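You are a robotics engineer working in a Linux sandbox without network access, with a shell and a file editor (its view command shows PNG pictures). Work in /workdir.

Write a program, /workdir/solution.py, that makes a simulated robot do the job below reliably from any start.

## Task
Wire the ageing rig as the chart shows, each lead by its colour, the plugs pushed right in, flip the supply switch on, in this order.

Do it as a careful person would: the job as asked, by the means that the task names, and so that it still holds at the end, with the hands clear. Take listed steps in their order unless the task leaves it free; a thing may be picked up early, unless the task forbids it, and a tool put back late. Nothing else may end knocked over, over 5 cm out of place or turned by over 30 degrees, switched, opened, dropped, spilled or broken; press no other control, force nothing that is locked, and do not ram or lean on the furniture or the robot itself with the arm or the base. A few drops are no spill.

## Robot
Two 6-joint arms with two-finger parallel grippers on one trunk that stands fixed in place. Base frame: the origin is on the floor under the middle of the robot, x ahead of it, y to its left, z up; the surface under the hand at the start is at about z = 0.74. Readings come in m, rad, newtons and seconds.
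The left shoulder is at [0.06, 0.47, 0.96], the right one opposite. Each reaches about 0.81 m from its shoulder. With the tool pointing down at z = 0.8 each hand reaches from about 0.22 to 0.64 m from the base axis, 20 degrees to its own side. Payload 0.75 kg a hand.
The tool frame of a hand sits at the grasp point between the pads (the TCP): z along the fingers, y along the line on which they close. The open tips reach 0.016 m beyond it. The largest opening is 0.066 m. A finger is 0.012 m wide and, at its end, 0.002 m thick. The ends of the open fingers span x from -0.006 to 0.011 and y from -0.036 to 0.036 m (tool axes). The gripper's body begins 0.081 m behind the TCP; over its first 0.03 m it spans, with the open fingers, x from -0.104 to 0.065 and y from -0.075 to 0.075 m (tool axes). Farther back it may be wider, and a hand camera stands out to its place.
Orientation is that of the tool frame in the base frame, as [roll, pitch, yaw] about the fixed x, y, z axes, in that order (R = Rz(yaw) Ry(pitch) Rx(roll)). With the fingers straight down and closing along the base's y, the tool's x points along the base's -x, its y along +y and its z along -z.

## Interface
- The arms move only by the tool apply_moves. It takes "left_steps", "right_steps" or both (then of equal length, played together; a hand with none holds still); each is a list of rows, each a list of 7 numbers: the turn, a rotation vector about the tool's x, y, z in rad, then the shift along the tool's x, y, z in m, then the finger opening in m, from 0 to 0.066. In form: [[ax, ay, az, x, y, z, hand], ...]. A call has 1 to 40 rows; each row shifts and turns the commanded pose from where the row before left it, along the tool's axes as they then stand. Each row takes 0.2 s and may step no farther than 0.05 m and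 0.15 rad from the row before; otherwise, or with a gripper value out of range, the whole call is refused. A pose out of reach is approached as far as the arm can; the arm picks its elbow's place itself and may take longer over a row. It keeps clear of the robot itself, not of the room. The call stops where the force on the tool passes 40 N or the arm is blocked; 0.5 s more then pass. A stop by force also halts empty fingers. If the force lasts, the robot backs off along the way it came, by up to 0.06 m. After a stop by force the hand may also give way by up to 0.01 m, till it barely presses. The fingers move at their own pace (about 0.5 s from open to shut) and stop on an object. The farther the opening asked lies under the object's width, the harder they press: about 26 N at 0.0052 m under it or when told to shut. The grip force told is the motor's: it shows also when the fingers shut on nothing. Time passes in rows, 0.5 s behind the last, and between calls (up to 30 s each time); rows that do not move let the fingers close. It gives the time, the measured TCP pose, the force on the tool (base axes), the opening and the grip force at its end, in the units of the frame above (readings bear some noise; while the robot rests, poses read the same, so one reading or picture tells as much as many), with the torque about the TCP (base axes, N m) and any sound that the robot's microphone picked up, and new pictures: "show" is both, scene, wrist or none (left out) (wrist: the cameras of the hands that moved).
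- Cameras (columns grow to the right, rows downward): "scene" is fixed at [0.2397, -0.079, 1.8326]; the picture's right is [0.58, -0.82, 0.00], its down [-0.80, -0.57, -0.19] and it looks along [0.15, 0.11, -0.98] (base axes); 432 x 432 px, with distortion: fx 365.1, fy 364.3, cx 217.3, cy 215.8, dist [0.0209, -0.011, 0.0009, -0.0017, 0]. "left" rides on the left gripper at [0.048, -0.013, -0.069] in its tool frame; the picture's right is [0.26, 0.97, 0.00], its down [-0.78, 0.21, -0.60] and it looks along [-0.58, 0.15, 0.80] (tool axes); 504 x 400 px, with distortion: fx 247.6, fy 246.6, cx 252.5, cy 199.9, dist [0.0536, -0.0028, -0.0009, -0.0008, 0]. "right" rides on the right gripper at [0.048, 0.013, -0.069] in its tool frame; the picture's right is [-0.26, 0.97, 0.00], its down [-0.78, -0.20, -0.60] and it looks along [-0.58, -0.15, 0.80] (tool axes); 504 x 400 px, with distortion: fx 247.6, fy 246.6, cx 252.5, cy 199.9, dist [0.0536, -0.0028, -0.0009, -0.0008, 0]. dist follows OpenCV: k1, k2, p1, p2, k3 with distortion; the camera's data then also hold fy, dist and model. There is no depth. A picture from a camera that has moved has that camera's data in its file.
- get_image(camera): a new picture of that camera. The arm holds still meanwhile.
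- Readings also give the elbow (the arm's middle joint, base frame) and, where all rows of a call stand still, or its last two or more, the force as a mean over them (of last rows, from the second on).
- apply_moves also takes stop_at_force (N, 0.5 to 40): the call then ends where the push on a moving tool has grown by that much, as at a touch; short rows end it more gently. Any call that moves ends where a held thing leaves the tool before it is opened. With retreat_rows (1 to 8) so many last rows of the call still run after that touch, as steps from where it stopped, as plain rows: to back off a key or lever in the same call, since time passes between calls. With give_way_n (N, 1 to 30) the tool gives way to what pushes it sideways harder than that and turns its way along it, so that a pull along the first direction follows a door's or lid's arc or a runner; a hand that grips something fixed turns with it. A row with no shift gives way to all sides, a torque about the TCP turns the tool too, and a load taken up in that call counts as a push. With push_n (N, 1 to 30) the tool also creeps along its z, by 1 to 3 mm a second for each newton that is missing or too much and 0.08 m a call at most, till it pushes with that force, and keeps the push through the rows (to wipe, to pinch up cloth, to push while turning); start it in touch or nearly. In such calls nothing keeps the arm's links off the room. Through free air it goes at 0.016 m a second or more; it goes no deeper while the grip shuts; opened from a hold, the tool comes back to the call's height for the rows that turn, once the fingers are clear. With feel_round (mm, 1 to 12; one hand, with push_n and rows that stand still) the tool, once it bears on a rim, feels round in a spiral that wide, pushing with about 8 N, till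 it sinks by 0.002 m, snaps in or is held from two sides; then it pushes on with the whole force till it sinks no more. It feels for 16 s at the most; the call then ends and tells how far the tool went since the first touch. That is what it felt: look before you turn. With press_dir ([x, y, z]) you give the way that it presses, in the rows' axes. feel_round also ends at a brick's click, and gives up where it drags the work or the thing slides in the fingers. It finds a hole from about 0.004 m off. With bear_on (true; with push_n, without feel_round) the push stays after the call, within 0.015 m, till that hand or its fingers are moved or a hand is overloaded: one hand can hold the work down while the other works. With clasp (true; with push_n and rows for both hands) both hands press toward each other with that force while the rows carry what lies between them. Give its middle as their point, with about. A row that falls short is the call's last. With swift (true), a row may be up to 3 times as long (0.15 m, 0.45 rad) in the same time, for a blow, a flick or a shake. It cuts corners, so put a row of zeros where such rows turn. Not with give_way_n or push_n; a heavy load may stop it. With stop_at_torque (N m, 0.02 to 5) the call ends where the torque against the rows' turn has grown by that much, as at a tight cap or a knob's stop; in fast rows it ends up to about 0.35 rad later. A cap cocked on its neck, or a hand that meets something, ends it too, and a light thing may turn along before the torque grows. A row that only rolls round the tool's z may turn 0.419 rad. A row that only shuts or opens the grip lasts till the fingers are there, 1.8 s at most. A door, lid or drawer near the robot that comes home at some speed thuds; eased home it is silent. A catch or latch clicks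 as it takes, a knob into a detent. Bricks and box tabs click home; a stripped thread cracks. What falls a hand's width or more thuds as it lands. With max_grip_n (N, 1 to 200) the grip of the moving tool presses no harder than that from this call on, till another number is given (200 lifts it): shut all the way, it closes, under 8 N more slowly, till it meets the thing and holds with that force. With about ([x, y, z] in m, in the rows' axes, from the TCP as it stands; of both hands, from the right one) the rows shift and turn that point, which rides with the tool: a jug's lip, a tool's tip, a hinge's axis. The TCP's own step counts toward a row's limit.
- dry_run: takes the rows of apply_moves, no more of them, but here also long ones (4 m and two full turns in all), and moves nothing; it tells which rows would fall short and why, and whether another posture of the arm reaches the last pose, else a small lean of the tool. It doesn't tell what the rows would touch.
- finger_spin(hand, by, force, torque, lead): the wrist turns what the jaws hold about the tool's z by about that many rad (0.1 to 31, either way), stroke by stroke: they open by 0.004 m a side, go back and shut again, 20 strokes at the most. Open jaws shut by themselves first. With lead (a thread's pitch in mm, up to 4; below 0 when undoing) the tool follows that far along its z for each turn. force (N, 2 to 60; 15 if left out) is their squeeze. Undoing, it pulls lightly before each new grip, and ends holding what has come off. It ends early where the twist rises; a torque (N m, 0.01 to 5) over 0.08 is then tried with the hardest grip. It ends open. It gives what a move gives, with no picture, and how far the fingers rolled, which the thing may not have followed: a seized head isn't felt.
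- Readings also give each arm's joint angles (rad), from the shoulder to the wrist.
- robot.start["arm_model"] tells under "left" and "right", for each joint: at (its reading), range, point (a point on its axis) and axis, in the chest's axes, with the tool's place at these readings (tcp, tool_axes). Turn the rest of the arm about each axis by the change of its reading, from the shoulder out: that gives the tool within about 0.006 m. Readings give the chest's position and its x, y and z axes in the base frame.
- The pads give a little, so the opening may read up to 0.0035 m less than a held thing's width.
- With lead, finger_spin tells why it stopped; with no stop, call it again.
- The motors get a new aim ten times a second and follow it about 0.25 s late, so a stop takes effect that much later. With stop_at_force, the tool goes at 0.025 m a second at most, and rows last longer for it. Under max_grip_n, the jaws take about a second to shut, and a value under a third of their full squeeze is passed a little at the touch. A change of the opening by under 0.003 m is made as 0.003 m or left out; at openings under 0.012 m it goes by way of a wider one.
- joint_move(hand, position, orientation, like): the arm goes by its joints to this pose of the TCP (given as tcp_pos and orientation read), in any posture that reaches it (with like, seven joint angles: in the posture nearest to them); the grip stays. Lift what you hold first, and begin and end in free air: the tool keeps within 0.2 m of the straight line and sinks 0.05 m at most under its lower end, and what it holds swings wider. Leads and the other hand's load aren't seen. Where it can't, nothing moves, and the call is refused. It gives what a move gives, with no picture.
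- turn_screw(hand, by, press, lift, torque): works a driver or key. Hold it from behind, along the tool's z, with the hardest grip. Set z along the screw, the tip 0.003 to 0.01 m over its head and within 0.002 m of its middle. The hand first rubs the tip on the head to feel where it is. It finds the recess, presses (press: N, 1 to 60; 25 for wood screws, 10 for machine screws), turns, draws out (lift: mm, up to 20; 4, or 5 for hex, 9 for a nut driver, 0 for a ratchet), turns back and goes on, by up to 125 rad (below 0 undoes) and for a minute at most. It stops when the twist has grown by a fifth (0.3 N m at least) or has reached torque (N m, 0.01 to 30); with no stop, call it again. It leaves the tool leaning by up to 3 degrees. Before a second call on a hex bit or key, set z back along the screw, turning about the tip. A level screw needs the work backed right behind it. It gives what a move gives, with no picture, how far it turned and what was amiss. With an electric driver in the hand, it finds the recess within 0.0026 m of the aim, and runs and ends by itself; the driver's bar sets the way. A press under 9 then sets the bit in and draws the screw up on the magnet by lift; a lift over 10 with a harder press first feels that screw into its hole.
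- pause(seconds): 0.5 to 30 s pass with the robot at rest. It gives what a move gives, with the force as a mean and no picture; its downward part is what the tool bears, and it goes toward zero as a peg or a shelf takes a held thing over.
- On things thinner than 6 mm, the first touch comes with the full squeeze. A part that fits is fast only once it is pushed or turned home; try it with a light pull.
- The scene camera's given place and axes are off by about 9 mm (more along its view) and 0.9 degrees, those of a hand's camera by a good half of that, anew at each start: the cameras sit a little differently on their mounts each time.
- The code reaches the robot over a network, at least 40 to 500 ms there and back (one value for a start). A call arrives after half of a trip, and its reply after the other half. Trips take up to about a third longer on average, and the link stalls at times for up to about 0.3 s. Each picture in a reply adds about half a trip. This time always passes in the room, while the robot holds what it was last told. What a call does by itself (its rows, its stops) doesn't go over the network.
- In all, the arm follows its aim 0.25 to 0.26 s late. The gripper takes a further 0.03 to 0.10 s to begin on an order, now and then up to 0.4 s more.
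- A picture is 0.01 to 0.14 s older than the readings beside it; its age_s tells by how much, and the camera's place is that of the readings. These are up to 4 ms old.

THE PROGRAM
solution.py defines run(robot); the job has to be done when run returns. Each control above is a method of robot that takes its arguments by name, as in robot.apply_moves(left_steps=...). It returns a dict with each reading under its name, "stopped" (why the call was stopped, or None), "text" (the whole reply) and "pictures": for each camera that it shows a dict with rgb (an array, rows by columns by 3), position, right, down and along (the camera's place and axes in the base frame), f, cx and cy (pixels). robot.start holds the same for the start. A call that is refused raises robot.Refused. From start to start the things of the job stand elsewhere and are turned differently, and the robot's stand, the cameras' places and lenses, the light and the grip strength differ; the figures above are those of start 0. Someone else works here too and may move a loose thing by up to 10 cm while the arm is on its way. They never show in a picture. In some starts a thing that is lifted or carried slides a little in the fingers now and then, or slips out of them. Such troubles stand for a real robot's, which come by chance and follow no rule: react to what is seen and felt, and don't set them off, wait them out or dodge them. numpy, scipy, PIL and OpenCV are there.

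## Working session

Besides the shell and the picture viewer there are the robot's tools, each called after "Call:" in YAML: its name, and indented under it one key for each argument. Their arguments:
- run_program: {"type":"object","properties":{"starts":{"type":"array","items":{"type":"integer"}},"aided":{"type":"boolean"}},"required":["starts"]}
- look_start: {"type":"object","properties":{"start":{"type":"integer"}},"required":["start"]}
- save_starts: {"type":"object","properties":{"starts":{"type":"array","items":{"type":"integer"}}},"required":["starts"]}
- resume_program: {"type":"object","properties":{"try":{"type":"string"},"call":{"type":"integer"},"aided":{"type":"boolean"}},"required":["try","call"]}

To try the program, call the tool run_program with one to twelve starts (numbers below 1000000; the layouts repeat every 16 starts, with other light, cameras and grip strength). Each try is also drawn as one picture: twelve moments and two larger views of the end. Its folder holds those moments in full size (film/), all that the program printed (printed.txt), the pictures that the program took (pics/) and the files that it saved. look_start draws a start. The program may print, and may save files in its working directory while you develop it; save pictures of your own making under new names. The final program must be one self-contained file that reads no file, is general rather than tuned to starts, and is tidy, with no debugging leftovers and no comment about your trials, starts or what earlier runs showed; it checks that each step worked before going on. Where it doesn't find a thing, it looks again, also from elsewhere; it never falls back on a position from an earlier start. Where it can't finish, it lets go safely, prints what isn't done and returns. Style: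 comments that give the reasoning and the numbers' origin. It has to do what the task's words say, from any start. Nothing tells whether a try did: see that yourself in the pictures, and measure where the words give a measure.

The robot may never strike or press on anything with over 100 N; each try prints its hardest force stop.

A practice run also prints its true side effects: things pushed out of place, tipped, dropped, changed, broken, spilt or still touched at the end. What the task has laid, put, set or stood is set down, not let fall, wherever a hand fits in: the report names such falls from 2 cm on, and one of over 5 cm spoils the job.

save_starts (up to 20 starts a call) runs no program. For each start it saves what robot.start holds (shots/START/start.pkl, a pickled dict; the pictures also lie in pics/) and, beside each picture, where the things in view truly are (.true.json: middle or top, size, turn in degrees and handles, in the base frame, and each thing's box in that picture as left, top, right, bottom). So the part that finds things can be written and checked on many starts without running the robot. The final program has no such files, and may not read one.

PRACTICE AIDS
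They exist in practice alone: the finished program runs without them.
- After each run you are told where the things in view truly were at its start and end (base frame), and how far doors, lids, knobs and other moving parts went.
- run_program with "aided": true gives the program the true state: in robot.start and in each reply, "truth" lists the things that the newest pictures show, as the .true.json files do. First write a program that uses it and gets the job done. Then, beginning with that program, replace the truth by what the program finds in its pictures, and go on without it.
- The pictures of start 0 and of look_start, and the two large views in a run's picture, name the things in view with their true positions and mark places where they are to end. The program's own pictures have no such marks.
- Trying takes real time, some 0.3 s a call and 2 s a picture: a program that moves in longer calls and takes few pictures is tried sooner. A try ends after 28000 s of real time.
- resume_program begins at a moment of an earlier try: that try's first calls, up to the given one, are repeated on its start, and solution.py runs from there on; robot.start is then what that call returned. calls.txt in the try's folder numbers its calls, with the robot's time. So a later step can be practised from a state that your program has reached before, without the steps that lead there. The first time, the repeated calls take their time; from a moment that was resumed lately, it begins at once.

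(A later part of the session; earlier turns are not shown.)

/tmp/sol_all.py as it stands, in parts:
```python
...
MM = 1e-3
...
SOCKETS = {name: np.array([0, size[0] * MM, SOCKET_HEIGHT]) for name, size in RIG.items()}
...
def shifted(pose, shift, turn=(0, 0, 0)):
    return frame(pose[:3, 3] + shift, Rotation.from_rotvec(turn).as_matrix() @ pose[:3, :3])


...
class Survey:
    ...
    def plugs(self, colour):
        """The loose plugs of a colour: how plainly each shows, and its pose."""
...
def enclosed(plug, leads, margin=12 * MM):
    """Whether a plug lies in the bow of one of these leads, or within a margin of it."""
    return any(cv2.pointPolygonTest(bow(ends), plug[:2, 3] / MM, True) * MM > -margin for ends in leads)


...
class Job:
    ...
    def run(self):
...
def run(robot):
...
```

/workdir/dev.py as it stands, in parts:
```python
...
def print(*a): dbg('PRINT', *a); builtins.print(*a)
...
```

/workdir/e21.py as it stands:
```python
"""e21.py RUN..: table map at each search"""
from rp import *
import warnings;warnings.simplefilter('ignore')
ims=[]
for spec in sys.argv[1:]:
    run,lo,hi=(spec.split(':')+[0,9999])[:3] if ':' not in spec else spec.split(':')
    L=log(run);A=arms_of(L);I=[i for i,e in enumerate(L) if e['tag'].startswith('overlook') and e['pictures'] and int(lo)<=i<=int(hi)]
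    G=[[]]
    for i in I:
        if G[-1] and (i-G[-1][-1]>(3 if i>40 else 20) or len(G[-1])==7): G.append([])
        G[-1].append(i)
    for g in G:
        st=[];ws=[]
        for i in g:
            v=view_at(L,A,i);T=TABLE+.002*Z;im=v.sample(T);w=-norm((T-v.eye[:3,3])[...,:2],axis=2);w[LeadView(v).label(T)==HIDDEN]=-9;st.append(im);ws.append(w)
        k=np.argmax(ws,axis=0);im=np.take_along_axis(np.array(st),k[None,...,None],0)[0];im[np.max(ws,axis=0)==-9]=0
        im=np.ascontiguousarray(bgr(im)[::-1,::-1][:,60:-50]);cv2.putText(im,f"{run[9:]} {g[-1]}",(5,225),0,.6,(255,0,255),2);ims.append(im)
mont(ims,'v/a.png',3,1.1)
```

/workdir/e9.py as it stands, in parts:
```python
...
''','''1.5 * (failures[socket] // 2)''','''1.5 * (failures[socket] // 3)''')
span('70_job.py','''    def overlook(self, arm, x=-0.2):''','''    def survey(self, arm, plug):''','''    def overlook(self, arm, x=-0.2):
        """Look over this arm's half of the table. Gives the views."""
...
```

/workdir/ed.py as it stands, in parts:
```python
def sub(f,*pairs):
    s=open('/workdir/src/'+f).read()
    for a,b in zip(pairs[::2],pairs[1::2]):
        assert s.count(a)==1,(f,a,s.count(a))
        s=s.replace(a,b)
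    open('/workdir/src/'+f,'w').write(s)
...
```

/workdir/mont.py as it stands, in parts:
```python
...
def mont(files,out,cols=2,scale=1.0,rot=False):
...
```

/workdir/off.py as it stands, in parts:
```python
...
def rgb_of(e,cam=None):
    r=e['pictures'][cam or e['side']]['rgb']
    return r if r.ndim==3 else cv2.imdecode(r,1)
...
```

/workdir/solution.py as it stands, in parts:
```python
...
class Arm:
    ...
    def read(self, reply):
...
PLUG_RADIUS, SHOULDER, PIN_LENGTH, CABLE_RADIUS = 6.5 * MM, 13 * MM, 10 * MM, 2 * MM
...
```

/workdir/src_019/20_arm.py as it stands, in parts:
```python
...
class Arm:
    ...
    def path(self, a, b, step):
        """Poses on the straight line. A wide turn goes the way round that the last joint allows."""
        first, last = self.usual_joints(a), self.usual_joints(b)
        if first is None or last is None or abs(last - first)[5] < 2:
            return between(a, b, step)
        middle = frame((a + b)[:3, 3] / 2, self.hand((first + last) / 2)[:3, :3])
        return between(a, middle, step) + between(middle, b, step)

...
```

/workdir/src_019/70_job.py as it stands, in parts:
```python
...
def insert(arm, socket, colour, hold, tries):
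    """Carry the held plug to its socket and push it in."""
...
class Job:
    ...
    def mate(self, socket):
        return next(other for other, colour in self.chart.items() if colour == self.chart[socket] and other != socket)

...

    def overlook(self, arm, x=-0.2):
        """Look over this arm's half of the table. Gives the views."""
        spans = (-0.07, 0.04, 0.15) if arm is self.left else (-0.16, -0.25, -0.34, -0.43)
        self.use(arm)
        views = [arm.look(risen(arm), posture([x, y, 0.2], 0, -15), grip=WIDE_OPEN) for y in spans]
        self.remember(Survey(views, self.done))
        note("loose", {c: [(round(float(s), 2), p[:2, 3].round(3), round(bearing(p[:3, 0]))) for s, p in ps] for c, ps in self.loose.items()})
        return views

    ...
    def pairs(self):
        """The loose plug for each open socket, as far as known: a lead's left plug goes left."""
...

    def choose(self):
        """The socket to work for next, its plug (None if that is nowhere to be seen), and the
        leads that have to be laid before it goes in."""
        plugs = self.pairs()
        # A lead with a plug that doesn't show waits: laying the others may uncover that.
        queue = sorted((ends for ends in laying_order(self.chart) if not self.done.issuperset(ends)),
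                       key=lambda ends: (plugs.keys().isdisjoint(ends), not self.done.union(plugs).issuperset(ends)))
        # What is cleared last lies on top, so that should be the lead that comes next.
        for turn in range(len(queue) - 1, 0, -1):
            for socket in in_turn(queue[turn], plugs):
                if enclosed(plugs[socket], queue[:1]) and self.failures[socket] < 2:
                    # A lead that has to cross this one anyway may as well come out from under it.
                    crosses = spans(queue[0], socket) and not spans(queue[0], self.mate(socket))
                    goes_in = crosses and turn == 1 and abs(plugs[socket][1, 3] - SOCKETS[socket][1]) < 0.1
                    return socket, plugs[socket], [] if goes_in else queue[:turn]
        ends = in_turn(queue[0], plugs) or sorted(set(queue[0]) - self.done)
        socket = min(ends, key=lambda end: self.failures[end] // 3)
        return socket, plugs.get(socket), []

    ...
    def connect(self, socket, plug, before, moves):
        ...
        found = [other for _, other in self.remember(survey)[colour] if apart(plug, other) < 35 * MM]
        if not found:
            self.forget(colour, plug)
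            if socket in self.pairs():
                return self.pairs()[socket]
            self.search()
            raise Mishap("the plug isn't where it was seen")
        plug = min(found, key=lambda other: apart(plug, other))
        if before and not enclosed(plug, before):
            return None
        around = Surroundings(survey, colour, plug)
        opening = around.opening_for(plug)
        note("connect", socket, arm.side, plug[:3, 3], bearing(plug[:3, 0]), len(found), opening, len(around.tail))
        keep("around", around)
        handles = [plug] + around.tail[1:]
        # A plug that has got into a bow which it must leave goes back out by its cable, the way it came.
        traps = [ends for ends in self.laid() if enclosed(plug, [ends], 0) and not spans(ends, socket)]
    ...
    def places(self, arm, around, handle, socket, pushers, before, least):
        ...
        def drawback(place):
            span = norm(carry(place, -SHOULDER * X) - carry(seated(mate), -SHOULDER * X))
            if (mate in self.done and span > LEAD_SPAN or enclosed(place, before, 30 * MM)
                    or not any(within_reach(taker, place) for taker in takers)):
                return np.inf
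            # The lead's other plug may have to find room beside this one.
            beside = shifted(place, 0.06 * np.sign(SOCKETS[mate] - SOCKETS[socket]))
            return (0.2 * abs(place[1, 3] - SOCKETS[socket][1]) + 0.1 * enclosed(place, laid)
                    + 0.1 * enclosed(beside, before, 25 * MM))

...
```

```bash
cd /workdir && cat src/20_arm.py src/30_rig.py src/40_see.py
```

```text
# ---------------------------------------------------------------- arms and cameras

class Arm:
    """One arm: its calibrated kinematics, its camera and its moves in the rig's frame."""

    # Standard deviations of the calibration's unknowns, from the errors that the robot's
    # description names: joint zeros, the rig's pose, the hand's and the camera's seat.
    SPREAD = np.array([0.02, 0.02, 0.02, 0.05, 0.05, 0.06,
                       0.05, 0.05, 0.004, 0.005, 0.005, 0.1,
                       0.001, 0.001, 0.001, 0.005, 0.005, 0.005,
                       0.005, 0.005, 0.007, 0.01, 0.01, 0.01])

    def __init__(self, robot, side):
        self.robot, self.side = robot, side
        self.sign = 1 if side == "left" else -1
        start = robot.start
        model = start["arm_model"][side]
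        chest = frame(start["chest position"], np.transpose(start["chest axes"]))
        self.zero, self.limits, points, axes = (
            np.array(model[key], float)[TURNING_JOINTS] for key in ("at", "range", "point", "axis"))
        self.points = carry(chest, points)
        self.axes = axes @ chest[:3, :3].T / norm(axes, axis=1)[:, None]
        self.screws = np.zeros((6, 4, 4))
        self.screws[:, :3, :3] = np.cross(np.eye(3), self.axes[:, None])
        self.screws[:, :3, 3] = np.cross(self.points, self.axes)
        self.home = chest @ frame(model["tcp"], self.square(model["tool_axes"]))

        self.grip = WIDE_OPEN
        self.lag = np.zeros(6)  # how far the motors' aim is believed to lead the joints
        self.popped = False     # whether a plug was heard to come out
        self.read(start)

        picture = start["pictures"][side]
        camera = frame(picture["position"], self.square([picture[k] for k in ("right", "down", "along")]))
        self.nominal_mount = inv(self.chain(self.q)) @ camera
        self.focal = np.array([picture["f"], picture.get("fy", picture["f"])])
        self.centre = np.array([picture["cx"], picture["cy"]])
        self.distortion = np.array(picture.get("dist", np.zeros(5)), float)

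        self.origin = TABLE_HEIGHT * Z  # the rig's origin in the base frame, once it is found
        self.sightings = []             # (joint angles, socket, direction in the camera)
        self.fingertips = []            # (point on the hand, direction in the camera)
        self.adopt(np.zeros(len(self.SPREAD)))

    @staticmethod
    def square(axes):
        return Rotation.from_matrix(np.transpose(axes)).as_matrix()

    # ----- kinematics

    def links(self, q):
        """How each link is displaced at these joint angles (also for stacks of them)."""
        angle = (q - self.zero)[..., None, None]
        turns = np.eye(4) + np.sin(angle) * self.screws + (1 - np.cos(angle)) * (self.screws @ self.screws)
        return list(itertools.accumulate(np.moveaxis(turns, -3, 0), np.matmul))

    def chain(self, q):
        """The tool's pose as the robot reckons it."""
        return self.links(q)[-1] @ self.home

    def jacobian(self, q):
        links = np.array(self.links(q))
        axes = np.einsum("jab,jb->ja", links[:, :3, :3], self.axes)
        points = np.einsum("jab,jb->ja", links[:, :3, :3], self.points) + links[:, :3, 3]
        return np.c_[np.cross(axes, (links[-1] @ self.home)[:3, 3] - points), axes].T

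    def invert_chain(self, pose, q):
        """Damped Newton steps from q to the joint angles of a pose; None if there are none."""
        for _ in range(40):
            miss = gap(self.chain(q), pose)
            if norm(miss) < 5e-5:
                return q
            slope = self.jacobian(q)
            step = np.linalg.solve(slope.T @ slope + 1e-6 * np.eye(6), slope.T @ miss)
            q = q + step / max(1, abs(step).max() / 0.3)
        return None

    def hand(self, q=None):
        """The tool's true pose in the rig's frame."""
        return self.base @ self.chain((self.q if q is None else q) + self.offsets) @ self.seat

    def toward_shoulder(self, point):
        return carry(self.base, self.points[0]) - point

    def joints_for(self, pose, near):
        q = self.invert_chain(inv(self.base) @ pose @ inv(self.seat), near + self.offsets)
        return None if q is None else q - self.offsets

    def usual_joints(self, pose):
        """The joint angles of a pose with the elbow up and the wrist bent down, or None."""
        ahead = (inv(self.base) @ pose)[:3, 3] - self.points[0]
        swing = np.arctan2(ahead[1], ahead[0]) * self.axes[0, 2]
        q = self.joints_for(pose, np.array([swing, 0.5, 1.5, 0, 1.2, swing]))
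        return None if q is None else (q + np.pi) % (2 * np.pi) - np.pi

    def ease(self, pose):
        """How far (rad) a pose keeps from a stretched elbow, a straight wrist and the joints'
        ends; below zero the arm no longer follows its orders closely."""
        q = self.usual_joints(pose)
        if q is None:
            return -1.0
        return min(q[2] - 0.6, q[4] - 0.22, *(q - self.limits[:, 0] - 0.1), *(self.limits[:, 1] - q - 0.1))

    # ----- calibration

    def unpack(self, x):
        x = x * self.SPREAD
        return (x[..., :6], twist(x[..., 6:12]) @ frame(-self.origin), twist(x[..., 12:18]),
                self.nominal_mount @ twist(x[..., 18:]))

    def adopt(self, x):
        self.unknowns = x
        self.offsets, self.base, self.seat, self.mount = self.unpack(x)

    def misfit(self, x):
        """By how much (in units of 0.4 mm) each seen socket and fingertip misses its ray."""
        offsets, base, seat, mount = self.unpack(x[:, None])
        q, points, rays = map(np.array, zip(*self.sightings))
        groups = [(base @ self.chain(q + offsets) @ seat @ mount, points, rays)]
        if self.fingertips:
            groups.append((mount, *map(np.array, zip(*self.fingertips))))
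        misses = []
        for eye, points, rays in groups:
            seen = ((points - eye[..., :3, 3])[..., None, :] @ eye[..., :3, :3])[..., 0, :]
            misses.append((seen - rays * seen[..., 2:])[..., :2].reshape(len(x), -1))
        return np.hstack(misses) / (0.4 * MM)

    def refit(self, rounds=3):
        self.adopt(robust_fit(self.misfit, self.unknowns, rounds))

    # ----- moving

    def read(self, reply):
        self.reply = reply
        self.popped |= self.heard("pop")
        self.opening = reply[self.side + "_gripper_width"]
        self.force = np.array(reply[self.side + "_ft_force"])
        axes = Rotation.from_euler("xyz", reply[self.side + "_orientation"]).as_matrix()
        angles = np.array(reply[self.side + "_joint angles"])[TURNING_JOINTS]
        # The tool's pose is given with more digits than the joint angles.
        finer = self.invert_chain(frame(reply[self.side + "_tcp_pos"], axes), angles)
        self.q = angles if finer is None else finer

    def send(self, aims, grip=None, rest=0, **options):
        """Aim the motors at these joint angles in turn, then stand still for some rows."""
        self.grip = self.grip if grip is None else float(grip)
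        poses = [self.chain(self.q + self.lag)]
        for aim in aims:
            poses += between(poses[-1], self.chain(aim), 0.049, 0.149)  # a row's limits
        steps = [gap(np.eye(4), inv(a) @ b) for a, b in zip(poses, poses[1:])] + [np.zeros(6)] * rest
        rows = [[*step[3:].tolist(), *step[:3].tolist(), self.grip] for step in steps]
        for first in range(0, len(rows), 40):
            self.read(self.robot.apply_moves(**{self.side + "_steps": rows[first:first + 40]}, **options))
            if self.reply["stopped"]:
                self.lag = np.zeros(6)  # a stop sets the aim to where the arm is
                return False
        if aims:
            self.lag = aims[-1] - self.q
        return True

    def path(self, a, b, step):
        """Poses on the straight line. A wide turn goes the way round that the last joint allows."""
        first, last = self.usual_joints(a), self.usual_joints(b)
        if first is None or last is None or abs(last - first)[5] < 2:
            return between(a, b, step)
        middle = frame((a + b)[:3, 3] / 2, self.hand((first + last) / 2)[:3, :3])
        return between(a, middle, step) + between(middle, b, step)

    def move(self, *goals, step=0.04, **options):
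        """Go through free air by these poses, aiming each joint ahead by what friction will
        take. Tells whether the hand got there, but for the usual sag."""
        q, lag, aims = self.q, self.lag, []
        for a, b in zip((self.hand(),) + goals, goals):
            for pose in self.path(a, b, step):
                then = self.joints_for(pose, q)
                if then is not None:
                    # A joint that turns back by 3 mrad has to cross all its friction.
                    lag = np.clip(lag + 10 * (then - q), LAG_BACK, LAG_FORTH)
                    q = then
                    aims.append(q + lag)
        done = self.send(aims, **options)
        if done:
            # Reckoning from the reading, not from the order, makes the next move correct this one.
            self.lag = lag
        return done and apart(self.hand(), goals[-1]) < 0.02

    def look(self, *goals, rest=2, **options):
        """Move and take a picture. It is up to 0.14 s old, so the arm has to rest first."""
        if not self.move(*goals, rest=rest, show="wrist", **options):
            self.send([], rest=rest, show="wrist")
        return View(self, self.reply["pictures"][self.side]["rgb"])

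    def heard(self, sound):
        return any(line.startswith("heard") and sound in line for line in self.reply["text"].splitlines())


class View:
    """A hand camera's picture with the joint angles that it was taken at."""

    def __init__(self, arm, rgb):
        self.arm, self.q, self.opening = arm, arm.q, arm.opening
        self.rgb = np.asarray(rgb, np.float32)

    @property
    def hand(self):
        return self.arm.hand(self.q)

    @property
    def eye(self):
        return self.hand @ self.arm.mount

    def project(self, points):
        seen = carry(inv(self.eye), points)
        depth = np.maximum(seen[..., 2], 0.1 * norm(seen, axis=-1))  # keeps what is behind out
        x, y = seen[..., 0] / depth, seen[..., 1] / depth
        k1, k2, p1, p2, k3 = self.arm.distortion
        r = np.minimum(x * x + y * y, 2)  # the lens model ends at the picture's corners
        radial = 1 + r * (k1 + r * (k2 + r * k3))
        bent = np.stack([x * radial + 2 * p1 * x * y + p2 * (r + 2 * x * x),
                         y * radial + 2 * p2 * x * y + p1 * (r + 2 * y * y)], -1)
        return bent * self.arm.focal + self.arm.centre

    def direction(self, point):
        """The direction to a point, in the camera's axes and at unit depth."""
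        seen = carry(inv(self.eye), point)
        return seen / seen[2]

    def sample(self, points, image=None):
        pixels = self.project(points).astype(np.float32)
        return cv2.remap(self.rgb if image is None else image, pixels, None, cv2.INTER_LINEAR)

    def pixel_size(self, point):
        return norm(point - self.eye[:3, 3]) / self.arm.focal[0]

    def covered(self, corners, margin=3):
        """The pixels that a convex solid covers, with a margin in pixels."""
        mask = np.zeros(self.rgb.shape[:2], np.uint8)
        cv2.fillConvexPoly(mask, cv2.convexHull(self.project(corners).round().astype(np.int32)), 1)
        return grown(mask, margin)

    def finger(self, sign, share=1.0):
        """The corners of a finger, or of this share of its length."""
        corners = np.r_[FINGER[:4], FINGER[:4] + share * (FINGER[4:] - FINGER[:4])]
        return carry(self.hand, (corners + self.opening / 2 * Y) * [1, sign, 1])


# ---------------------------------------------------------------- finding the rig

RASTER = 0.6 * MM  # of rectified pictures of the rig's front


def ring_pattern(light_box, blur):
    """A socket: a dark disc with light rings of 3.8 and 8.9 mm radius."""
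    fine = np.arange(-96, 97) * RASTER / 4 / MM
    radius = np.hypot(fine, fine[:, None])
    pattern = 0.7 * (abs(radius - 3.8) < 0.4) + (abs(radius - 8.9) <= 0.5) + light_box * (radius > 9.4)
    return cv2.GaussianBlur(pattern.astype(np.float32), (0, 0), 4 * blur / RASTER)[20:-20:4, 20:-20:4]


def label_pattern(name, degrees, blur):
    ink = cv2.putText(np.zeros((200, 400), np.uint8), name, (30, 150), cv2.FONT_HERSHEY_SIMPLEX, 4, 255, 20)
    if name == "1":
        cv2.line(ink, (46, 150), (102, 150), 255, 16)  # the rig's 1 stands on a foot
    left, top, width, height = cv2.boundingRect(ink)
    size = np.array(RIG[name][1:]) * MM / RASTER
    canvas = (np.maximum(size, 26) + 10).astype(int)
    linear = cv2.getRotationMatrix2D((0, 0), degrees, 1)[:, :2] * size / (width, height)
    placing = np.c_[linear, canvas / 2 - linear @ (left + width / 2, top + height / 2)]
    ink = cv2.warpAffine(cv2.blur(ink, (4, 4)), placing, canvas).astype(np.float32)
    return cv2.GaussianBlur(-ink if name == "OUT" else ink, (0, 0), blur / RASTER)


def likeness(image, pattern):
    """Correlation with a pattern, at the pattern's middle. Blank areas score nothing."""
    pattern = pattern - pattern.mean()
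    size = pattern.shape[::-1]
    variance = cv2.blur(image * image, size) - cv2.blur(image, size) ** 2
    return cv2.filter2D(image, -1, pattern / pattern.std() / pattern.size) / np.sqrt(abs(variance) + 1)


def front_patch(view, middle, half_width, half_height):
    """Red channel (in which the blue box is as dark as the black one), rectified on an
    upright plane, with the raster's points."""
    columns, rows = int(half_width / RASTER), int(half_height / RASTER)
    points = grid(middle + RASTER * (columns * Y + rows * Z), -RASTER * Y, -RASTER * Z,
                  2 * columns + 1, 2 * rows + 1)
    return view.sample(points, view.rgb[..., 0]), points


def read_label(view, socket):
    """The name written above a socket, or None where no name stands out."""
    patch, _ = front_patch(view, socket + 22 * MM * Z, 27 * MM, 17 * MM)
    row, column = np.array(patch.shape) // 2
    blur = 0.8 * view.pixel_size(socket)
    scores = Counter({
        name: max(likeness(patch, label_pattern(name, degrees, blur))[row - 7:row + 8, column - 8:column + 9].max()
                  for degrees in (-7, 0, 7)) for name in RIG})
    (name, best), (_, second) = scores.most_common(2)
    return name if best > max(0.65, second + 0.03) else None


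def search_sockets(view, depths):
    """Sockets by name, looked for on upright planes at these x; each with a point on its ray."""
    eye, hits = view.eye[:3, 3], []
    for x in depths:
        middle = np.array([x, eye[1], SOCKET_HEIGHT])
        distance = norm(middle - eye)
        patch, points = front_patch(view, middle, distance, 0.02 + 0.2 * distance)
        for light_box in (0, 1):
            # A dark disc on a light box is a plainer pattern and so needs a higher score.
            score = likeness(patch, ring_pattern(light_box, 0.9 * view.pixel_size(middle))) - 0.2 * light_box
            peaks = (score > 0.62) & (score == cv2.dilate(score, np.ones((31, 31), np.uint8)))
            hits += zip(score[peaks], points[peaks])
    found, tried = {}, []
    for _, point in sorted(hits, key=lambda hit: -hit[0]):
        if len(tried) < 12 and all(norm(view.direction(point) - other) > 0.04 for other in tried):
            tried.append(view.direction(point))
            found.setdefault(read_label(view, point), point)
    found.pop(None, None)
    return found


def pinpoint_socket(view, name, reach=6 * MM, least=0.7):
    """Where a socket shows on the rig's front, near where it is expected; or None."""
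    patch, points = front_patch(view, SOCKETS[name], reach + 12 * MM, reach + 12 * MM)
    blur = max(0.9 * view.pixel_size(SOCKETS[name]), 0.5 * MM)
    score = likeness(patch, ring_pattern(name == "OUT", blur)) - 0.2 * (name == "OUT")
    _, best, _, peak = cv2.minMaxLoc(score[20:-20, 20:-20])
    column, row = np.add(peak, 20)
    around = score[row - 1:row + 2, column - 1:column + 2]
    if best < max(least, around.max()):
        return None
    across, down = ((c - a) / (4 * b - 2 * a - 2 * c + 1e-9) for a, b, c in (around[1], around[:, 1]))
    return points[row, column] - RASTER * (across * Y + down * Z)


def note_sockets(view, found):
    """Keep the sockets that show within 35 mm of where they are expected. What lies farther
    off has been misread, or is a lamp holder or some other ring."""
    for name, point in found.items():
        expected = carry(inv(view.eye), SOCKETS[name])
        if point is not None and norm(view.direction(point) * expected[2] - expected) < 35 * MM:
            view.arm.sightings.append((view.q, SOCKETS[name], view.direction(point)))


def find_rig(arm):
    """Look over the table from well above it till two labelled sockets agree on the rig's place."""
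    for y, height, tilt in ((0.1, 0.22, 0), (0.2, 0.2, 5), (0.02, 0.2, 5), (0.32, 0.2, 5), (0.15, 0.2, -15)):
        view = arm.look(posture([0.36, arm.sign * y, height], 0, tilt))
        eye = view.eye[:3, 3]
        found = search_sockets(view, eye[0] + np.geomspace(0.12, 0.4, 14))
        origins = [eye + (point - eye) * (SOCKET_HEIGHT - eye[2]) / (point - eye)[2] - SOCKETS[name]
                   for name, point in found.items()]
        for a, b in itertools.combinations(origins, 2):
            if norm(a - b) < 20 * MM:
                arm.origin = arm.origin + (a + b) / 2
                arm.adopt(arm.unknowns)
                note_sockets(view, {name: point - (a + b) / 2 for name, point in found.items()})
                arm.refit(12)
                return view
    raise Stuck(f"the {arm.side} hand's camera finds no labelled sockets")


def note_fingertips(arm, views):
    """The fingers are what stays dark in all views; their corners place the camera on the hand."""
    brightest = np.max([view.rgb.min(axis=2) for view in views], axis=0)
    view = views[0]
    for side in (1, -1):
        corner = np.array([FINGER_HEEL[0], side * WIDE_OPEN / 2, FINGER_HEEL[2]])
        places = grid(corner - 20 * MM * (X + Y), 0.2 * MM * X, 0.2 * MM * Y, 200, 200)
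        patch = view.sample(carry(view.hand, places), brightest).astype(np.uint8)
        _, dark = cv2.threshold(np.minimum(patch, np.percentile(patch, 70).astype(np.uint8)), 0, 1,
                                cv2.THRESH_BINARY_INV | cv2.THRESH_OTSU)
        _, blobs, sizes, _ = cv2.connectedComponentsWithStats(dark)
        finger = places[blobs == 1 + sizes[1:, cv2.CC_STAT_AREA].argmax()]
        seen = finger[(finger @ (X - side * Y)).argmax()]
        arm.fingertips.append((corner, view.direction(carry(view.hand, seen))))


def calibrate(arm):
    """View the sockets on the arm's side in varied postures, from afar first, and fit the
    arm's errors to where they show."""
    views = [find_rig(arm)]
    names = ("OUT", "IN", "1", "2") if arm.side == "left" else ("D", "B", "4", "2")
    # Which socket, mm before and above it, and yaw, tilt and roll as for the left arm.
    for index, back, up, yaw, tilt, roll in (
            (2, 80, 120, -25, 15, 0), (1, 120, 120, 0, 20, 0), (0, 110, 100, 25, 5, 0), (0, 100, 70, -25, 5, 0),
            (0, 50, 35, 0, 22, 0), (1, 50, 35, 0, 22, 0), (2, 50, 35, 0, 22, -10), (3, 50, 35, 0, 22, -20),
            (3, 140, 60, -10, 22, 0)):
        yaw, roll = arm.sign * yaw, arm.sign * roll
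        place = SOCKETS[names[index]] + MM * (up * Z - back * heading(yaw))
        view = arm.look(posture(place, yaw, tilt, roll))
        note_sockets(view, search_sockets(view, view.eye[0, 3] * np.linspace(-0.16, 0.16, 5)))
        arm.refit(6)
        views.append(view)
    arm.sightings = []
    for view in views:
        note_sockets(view, {name: pinpoint_socket(view, name) for name in SOCKETS})
    if len(arm.sightings) < 10:
        raise Stuck(f"the {arm.side} arm saw too few sockets to calibrate itself")
    note_fingertips(arm, views)
    arm.refit(6)


# ---------------------------------------------------------------- colours and the chart

# Each lead's tint as tint() gives it against the grey table, measured in pictures.
TINTS = {"red": 0.85 * np.exp(0.05j), "yellow": 1.1 * np.exp(0.91j),
         "green": 0.5 * np.exp(2.27j), "blue": 0.72 * np.exp(-2.51j)}
COLOURS = [*TINTS, "white"]


def tint(rgb, neutral):
    """Hue and strength of colour as one complex number, free of the light's cast and of
    shading. Adding 10 keeps the grain of dark pixels colourless."""
    return np.log((rgb + 10) / (neutral + 10)) @ np.exp(2j * np.pi * np.arange(3) / 3)


def colour_index(tints, least):
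    """Each pixel's place in COLOURS, or -1 where it has under this share of a lead's tint."""
    ratios = tints[..., None] / np.array(list(TINTS.values()))
    matches = (ratios.real > least) & (abs(np.angle(ratios)) < 0.4)  # red and yellow lie 0.86 apart
    return np.where(matches.any(axis=-1), matches.argmax(axis=-1), -1)


def chart_votes(view):
    """Orders in which eight thin coloured lines cross a line through the picture. In the chart
    that happens only under the row of terminals 1 to 4 and A to D."""
    wall = view.sample(grid(np.array([0.15, 0.15, 0.45]), -MM * Y, -MM * Z, 600, 380))
    paper = cv2.morphologyEx(cv2.blur(wall, (3, 3)), cv2.MORPH_CLOSE, np.ones((1, 15), np.uint8))
    lines = colour_index(tint(cv2.blur(wall, (1, 3)), paper), 0.25)
    columns, votes = np.arange(600), Counter()
    for row, slope in itertools.product(range(380), np.linspace(-0.2, 0.2, 17)):
        scan = lines[np.clip(row + slope * (columns - 300), 0, 379).astype(int), columns]
        order = [index for index, run in itertools.groupby(scan.tolist()) if index >= 0 and len(list(run)) > 1]
        if sorted(order[:4]) == sorted(order[4:]) == [0, 1, 2, 3]:
            votes[tuple(order)] += 1
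    return votes


def read_chart(arm):
    """The colour that belongs in each socket. Two views have to agree on it."""
    readings = Counter()
    for y, height, yaw, tilt in ((-65, 330, -20, 58), (-45, 330, -15, 62), (-45, 290, -25, 45),
                                 (-25, 330, -35, 60), (-65, 290, -5, 55), (-45, 360, -20, 68)):
        votes = chart_votes(arm.look(posture(MM * np.array([-112, y, height]), yaw, tilt)))
        for order, count in votes.most_common(1):
            readings[order] += count >= 20  # slanting lines through the tangle give a few stray votes
            if readings[order] == 2:
                # The one lead that is left over joins the two sockets that are left over.
                return {"OUT": "white", "IN": "white", **{name: COLOURS[k] for name, k in zip("1234ABCD", order)}}
    raise Stuck("the chart could not be read")
```

```bash
cd /workdir && awk '$1>=31 && $1<=52' runs/019_start120/out.txt | grep -v loose | cut -c1-170; awk '$1>=304 && $1<=324' runs/019_start98/out.txt | grep -v loose | cut -c1-170;  awk '$1>=345 && $1<=440' runs/019_start99/out.txt | grep -E 'choose|connect|aside|haul|PRINT' | cut -c1-170; python - <<'E'
from rp import *
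ims=[]
for run,I in(('019_start120',range(33,52)),('019_start98',range(306,324)),('019_start99',range(386,436))):
    L=log(run);J=[i for i in I if L[i]['pictures'] and not L[i]['tag'].startswith('overlook')]
    for i in (J[:5] if '99' not in run else J[::3][:5]):
        im=bgr(rgb_of(L[i])[::-1,::-1][60:]);cv2.putText(im,f"{run[9:]} {i} {L[i]['tag'][:8]}",(5,25),0,.8,(255,0,255),2);ims.append(im)
    if '99' not in run:
        for i in I:
            if L[i]['tag'].startswith(('shut','go<lower')): print(run,i,L[i]['tag'],L[i][L[i]['side']+'_ft_force'],L[i][L[i]['side']+'_gripper_width'])
mont(ims,'v/a.png',5,.76)
E
```

```text
31 t70 choose 2 [('OUT', 'IN'), ('3', 'D'), ('1', 'B'), ('4', 'C')]
35 t79 connect 2 left [-0.083 -0.004  0.007] -18.6045 1 0.024 17
35 t79 aside (0.0095, 0.0135) 0.024 [0. 0. 0. 0. 0. 0.] [-0.13  -0.02   0.007] -15.0
36 t84 take 0.5257 [ 0.2 -0.1  0.   0.   0.  -3.4]
39 t87 down [-0.1 -0.5  0.4  2.6  1.5 -1.8] [-6.8  8.   4.7]
40   !! 88.5 None ['heard: thud, thud']
40 PRINT yellow lead to 2: the fingers shut to 2.7 mm
42 t91 choose 2 [('OUT', 'IN'), ('3', 'D'), ('1', 'B'), ('4', 'C')]
45 t98 choose IN []
48 t106 connect IN left [-0.072  0.058  0.007] 20.3319 1 0.024 10
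49 t110 take 0.4541 [0.6 0.2 0.  0.  0.  0.5]
52 t113 down [ 0.3 -0.5  0.4 -1.1  1.6 -2.8] [-7.   6.5  5.6]
306 t518 connect 4 right [-0.132 -0.319  0.007] 2.3518 1 -0.004 17
306 t518 aside (0.0007, 0.006) 0.024 [-0.034 -0.003 -0.001  0.     0.     0.097] [-0.175 -0.32   0.007] 0.0
307 t521 take 0.3511 [-0.9  0.2  0.   0.   0.  -2.6]
311 t525 down [-0.3  0.   0.9 -1.7 -1.1  1. ] [-8.8 -6.7 15.5]
312   !! 525.5 stopped in row 2 (right hand): the force on the tool passed its limit at 40 N (the readings are from after the stop); the commanded pose is now the measure
321 t539 connect 4 right [-0.179 -0.287  0.007] 57.5063 1 0.024 18
322 t542 take 0.5775 [-0.4  0.1  0.   0.   0.  -1.8]
354 t627 connect A right [-0.116 -0.05   0.007] -1.1805 1 0.024 11
376 t661 choose 2 []
388 PRINT yellow lead to 2: the plug isn't where it was seen
388 t686 choose 2 []
396 t703 haul 2 right 0.024 [-0.217 -0.242  0.007] 97.125 [-0.21  -0.282  0.007] 98.3017
413 t733 choose 2 []
421 t750 haul 2 right 0.024 [-0.228 -0.281  0.007] 97.125 [-0.21  -0.301  0.007] 111.0402
019_start120 37 go<lower [-7.1, 7.6, 4.0] 0.0245
019_start120 38 go<lower [1.5, -1.7, 3.8] 0.0245
019_start120 39 go<lower [-6.8, 8.0, 4.7] 0.0241
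019_start120 40 shut<take [-2.7, 0.2, 5.7] 0.0027
019_start120 50 go<lower [1.7, -1.9, 4.2] 0.0236
019_start120 51 go<lower [-6.3, 6.7, 4.0] 0.0236
019_start98 308 go<lower [1.9, 1.0, 3.7] 0.0244
019_start98 309 go<lower [-0.8, 0.9, 2.7] 0.0244
019_start98 310 go<lower [-6.0, -4.3, 12.2] 0.0236
019_start98 311 go<lower [-8.8, -6.7, 15.5] 0.0236
019_start98 312 shut<take [-2.6, -3.8, 3.1] 0.0022
019_start98 323 go<lower [1.6, 1.5, 4.5] 0.0241
```

View /workdir/v/a.png

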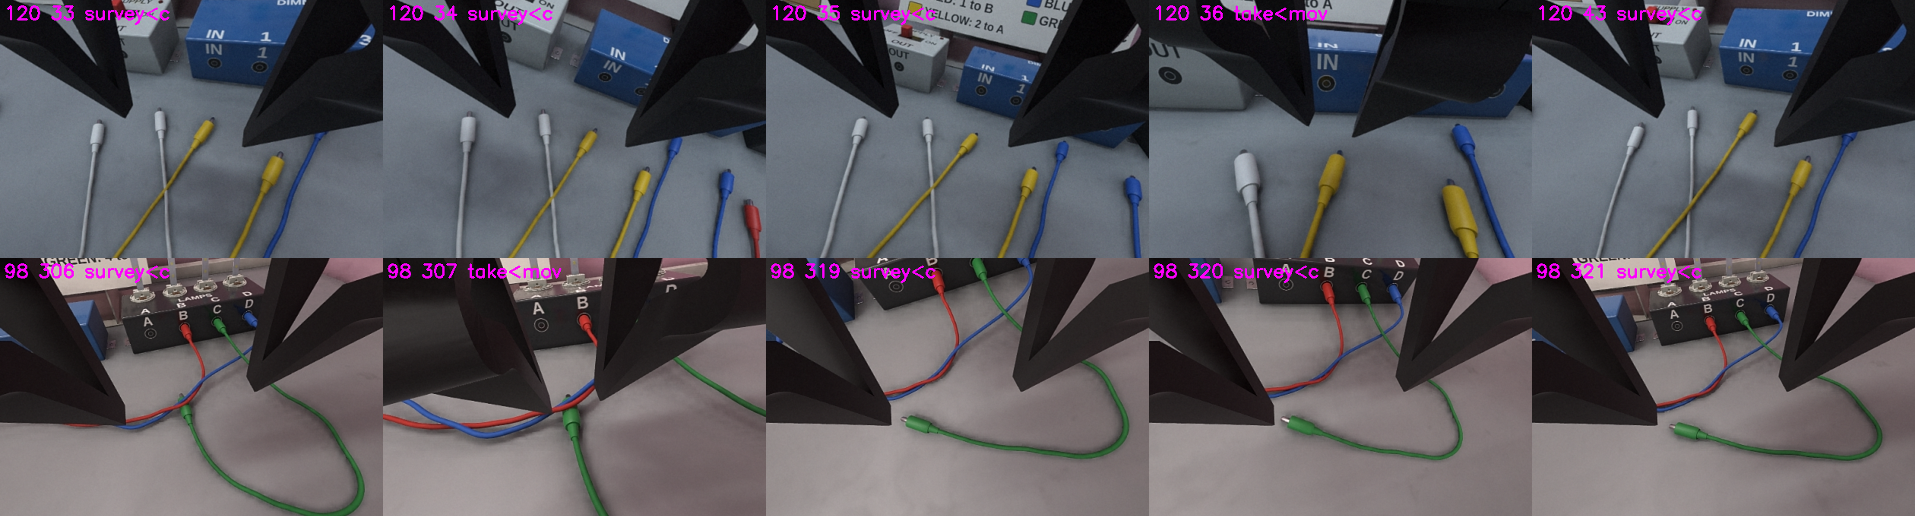

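```bash
cd /workdir && awk '$1>=413 && $1<=480' runs/019_start99/out.txt | grep -E 'choose|connect|aside|haul|PRINT' | cut -c1-170; python e21.py 019_start99:300:470
```

```text
413 t733 choose 2 []
421 t750 haul 2 right 0.024 [-0.228 -0.281  0.007] 97.125 [-0.21  -0.301  0.007] 111.0402
441 t786 connect 2 right [-0.043 -0.334  0.007] -38.8505 1 0.024 12
```

View /workdir/v/a.png

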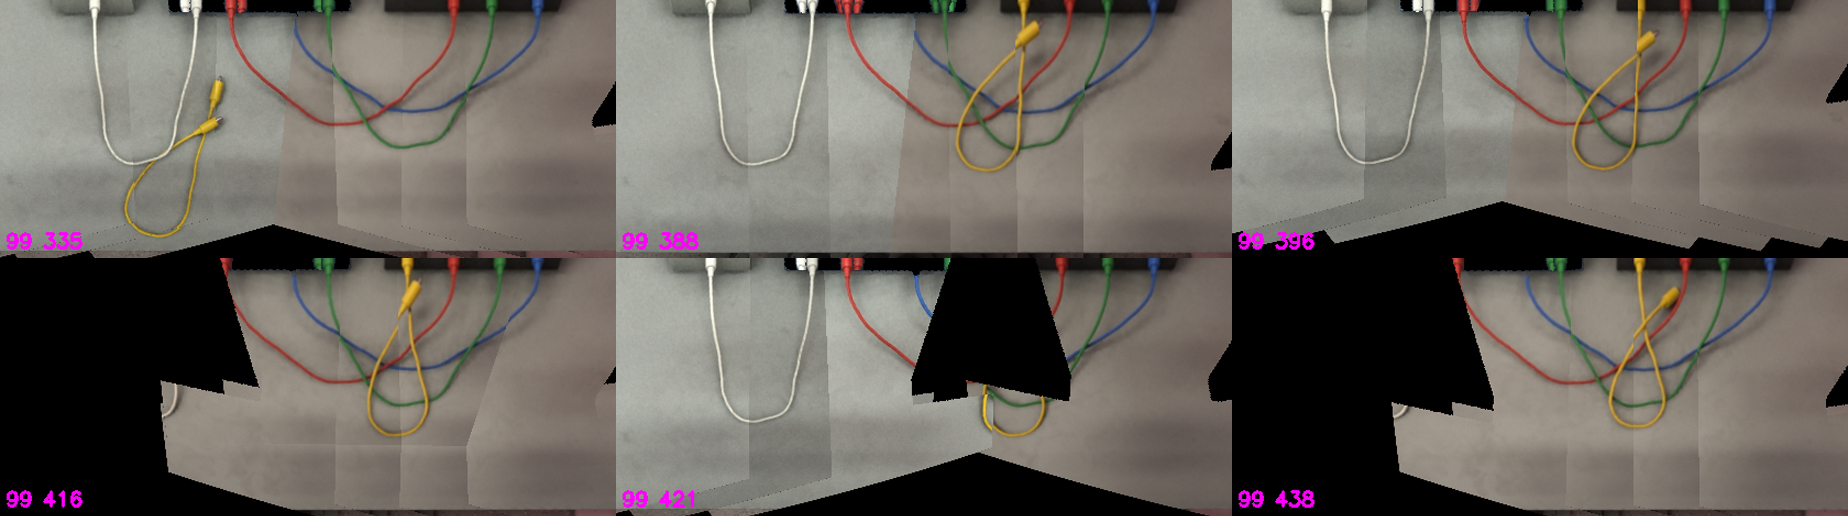

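```bash
cd /workdir && cat > /tmp/p.py <<'E'
import sys;sys.path.insert(0,'/workdir')
from ed import *
sub('70_job.py','''    def choose(self):
''','''    def beside(self, socket, plug):
        """Where the lead's other plug lies well beside this one: any nearer, and the strands cross."""
        return shifted(plug, 0.06 * np.sign(SOCKETS[self.mate(socket)] - SOCKETS[socket]))

    def in_way(self, socket, plug, leads):
        """Whether a plug lies in these leads' bows, or leaves its mate no room to get out of them."""
        other = self.pairs().get(self.mate(socket), plug)
        return enclosed(plug, leads) or enclosed(other, leads) and enclosed(self.beside(socket, plug), leads)

    def choose(self):
''',
'if enclosed(plugs[socket], queue[:1]) and self.failures','if self.in_way(socket, plugs[socket], queue[:1]) and self.failures',
'if before and not enclosed(plug, before):','if before and not self.in_way(socket, plug, before[:1]):',
'''            # The lead's other plug may have to find room beside this one.
            beside = shifted(place, 0.06 * np.sign(SOCKETS[mate] - SOCKETS[socket]))
''','',
'+ 0.1 * enclosed(beside, before, 25 * MM))','+ 0.15 * enclosed(self.beside(socket, place), before, 25 * MM))')
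sub('20_arm.py','''        self.force = np.array(reply[self.side + "_ft_force"])
''','')
E
python /tmp/p.py && echo 'Arm.force = property(lambda s: np.array(s.reply[s.side + "_ft_force"]))' >> dev.py && python e18.py | cut -c1-230; cat build.sh
```

```text
0 [A -73,38,-9>-145,-80,-30] [2 -66,109,-9>-130,-20,-60] IN OUT [4 -83,-408,3>-145,-410,0] B [1 -90,-242,15>-175,-230,30] D 3 1 4 C A 2
1 [2 -60,-8,-21>-130,-20,-30] OUT IN [4 -128,-402,6>-145,-410,0] B [1 -134,-278,0>-175,-245,15] 3 D [A -89,-83,-21>-130,-65,-15] 1 4 C A 2
2 [A -113,-49,-28>-145,-65,-30] [2 -75,21,-28>-130,-20,-60] IN OUT [C -129,-381,-8>-175,-395,-15] [4 -118,-302,-8>-190,-290,0] B [1 -47,-172,30>-100,-80,75] 3 D 1 C 4 A 2
3 [A -105,-35,-14>-145,-65,-30] [2 -87,41,-14>-130,-20,-45] OUT IN [C -115,-448,20>-145,-470,15] [4 -142,-373,20>-160,-395,15] [1 -54,-162,-5>-160,-155,0] [B -60,-242,-5>-175,-260,-15] 3 D 1 B 4 C A 2
4 OUT IN [4 -123,-391,-1>-145,-410,-15] B [1 -119,-251,19>-175,-245,30] 3 D [A -75,-91,-5>-100,-50,15] 1 4 C A 2
5 [2 -65,1,-10>-130,-20,-30] IN OUT [4 -121,-389,20>-145,-410,15] B [1 -96,-257,26>-175,-260,45] 3 D [A -79,-78,-10>-130,-65,0] 1 4 C A 2
6 IN OUT [C -50,-427,-1>-115,-500,-30] [4 -48,-347,-1>-190,-305,15] B [1 -136,-282,-16>-175,-350,-45] 3 D 1 C 4 A 2
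7 [2 -60,9,-7>-175,-5,-15] IN OUT [C -89,-437,-9>-160,-440,-15] [4 -51,-367,-9>-145,-410,-30] B 3 D [A -76,-74,-7>-100,-50,0] 1 4 C A 2
8 [2 -85,-4,-19>-130,-20,-15] IN OUT B [1 -107,-230,-5>-175,-215,0] 3 D 1 4 C A 2
9 OUT IN [4 -133,-394,28>-145,-410,30] B [1 -61,-275,10>-175,-260,30] 3 D [A -102,-77,28>-100,-50,30] 1 4 C A 2
10 IN OUT B [1 -113,-267,20>-175,-260,30] 3 D [A -103,-83,20>-130,-65,30] 1 4 C A 2
11 [2 -110,6,10>-130,-20,0] OUT IN B [1 -138,-240,-9>-175,-230,0] 3 D [A -96,-73,10>-100,-50,15] 1 4 C A 2
12 OUT IN B [1 -59,-276,-19>-175,-230,-15] 3 D 1 4 C A 2
13 [2 -114,4,-5>-175,-5,0] IN OUT [4 -67,-441,20>-100,-470,15] B [1 -47,-285,1>-175,-335,-15] 3 D 1 4 C A 2
14 (missing) OUT IN [4 -77,-447,16>-115,-455,15] B [1 -117,-259,23>-175,-260,30] D 3 1 4 C 2 A
15 OUT IN [C -71,-369,9>-175,-410,0] [4 -81,-289,9>-190,-290,15] B [1 -58,-253,3>-175,-260,15] 3 D [A -84,-84,24>-100,-50,45] 1 C 4 A 2
#!/bin/bash
# build.sh dev|final
cd /workdir
if [ "$1" = final ]; then cat src/*.py | grep -v -E '^\s*(note|keep)\(' > solution.py; else cat src/*.py dev.py > solution.py; fi
python3 -c "import ast;ast.parse(open('solution.py').read())" && wc -l solution.py
```

```bash
cd /workdir && python - <<'E'
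from ed import *
sub('70_job.py','''        return enclosed(plug, leads) or enclosed(other, leads) and enclosed(self.beside(socket, plug), leads)
''','''        return enclosed(plug, leads) or (
            enclosed(other, leads) and enclosed(self.beside(socket, plug), leads, PLUG_RADIUS))
''')
E
python e18.py | cut -c1-120 | sed -n '3,4p;7p'; ./build.sh final && python - <<'E'
import ast,re,collections
s=open('/workdir/solution.py').read();t=ast.parse(s)
words=collections.Counter(re.findall(r'\w+',re.sub(r'""".*?"""|#[^\n]*','',s,flags=re.S)))
names=set()
for n in ast.walk(t):
    if isinstance(n,(ast.FunctionDef,ast.ClassDef)): names.add(n.name)
    elif isinstance(n,ast.Name) and isinstance(n.ctx,ast.Store): names.add(n.id)
    elif isinstance(n,ast.Attribute) and isinstance(n.ctx,ast.Store): names.add(n.attr)
    elif isinstance(n,ast.alias): names.add(n.asname or n.name)
print('once:',[n for n in names if words[n]<2])
for f in ast.walk(t):
    if isinstance(f,ast.FunctionDef):
        st={n.id for n in ast.walk(f) if isinstance(n,ast.Name) and isinstance(n.ctx,ast.Store)}|{a.arg for a in f.args.args}
        ld={n.id for n in ast.walk(f) if isinstance(n,ast.Name) and isinstance(n.ctx,ast.Load)}
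        if st-ld-{'_','self'}: print(f.name,st-ld-{'_','self'})
for i,l in enumerate(s.splitlines(),1):
    if len(l)>120: print(i,len(l),l.strip()[:150])
E
grep -n -i -E 'note\(|keep\(|start [0-9]|trial|earlier run|debug|open\(' solution.py
```

```text
2 [A -113,-49,-28>-145,-65,-30] [2 -75,21,-28>-130,-20,-60] IN OUT [C -129,-381,-8>-175,-395,-15] [4 -118,-302,-8>-190,-
3 [A -105,-35,-14>-145,-65,-30] [2 -87,41,-14>-130,-20,-45] OUT IN [C -115,-448,20>-145,-470,15] [4 -142,-373,20>-160,-3
6 IN OUT [C -50,-427,-1>-115,-500,-30] [4 -48,-347,-1>-190,-305,15] [1 -136,-282,-16>-175,-215,0] 3 D B 1 C 4 A 2
1581 solution.py
once: ['CABLE_RADIUS']
795 121 follows = (abs(reach - 21 * MM) < 16.5 * MM) & (behind > 0.57 * reach) & (points[:, 2] < at[2] + 16 * MM + reach)
976 124 pieces = [lying(course[k:k + 9].mean(axis=0), bearing(course[k] - course[k + 8])) for k in range(0, len(course) - 8, 2)]
1430 124 arm.move(backed, shifted(backed, (CARRY_HEIGHT - PLUG_RADIUS + start[2, 3] - backed[2, 3]) * Z), step=0.012)
```

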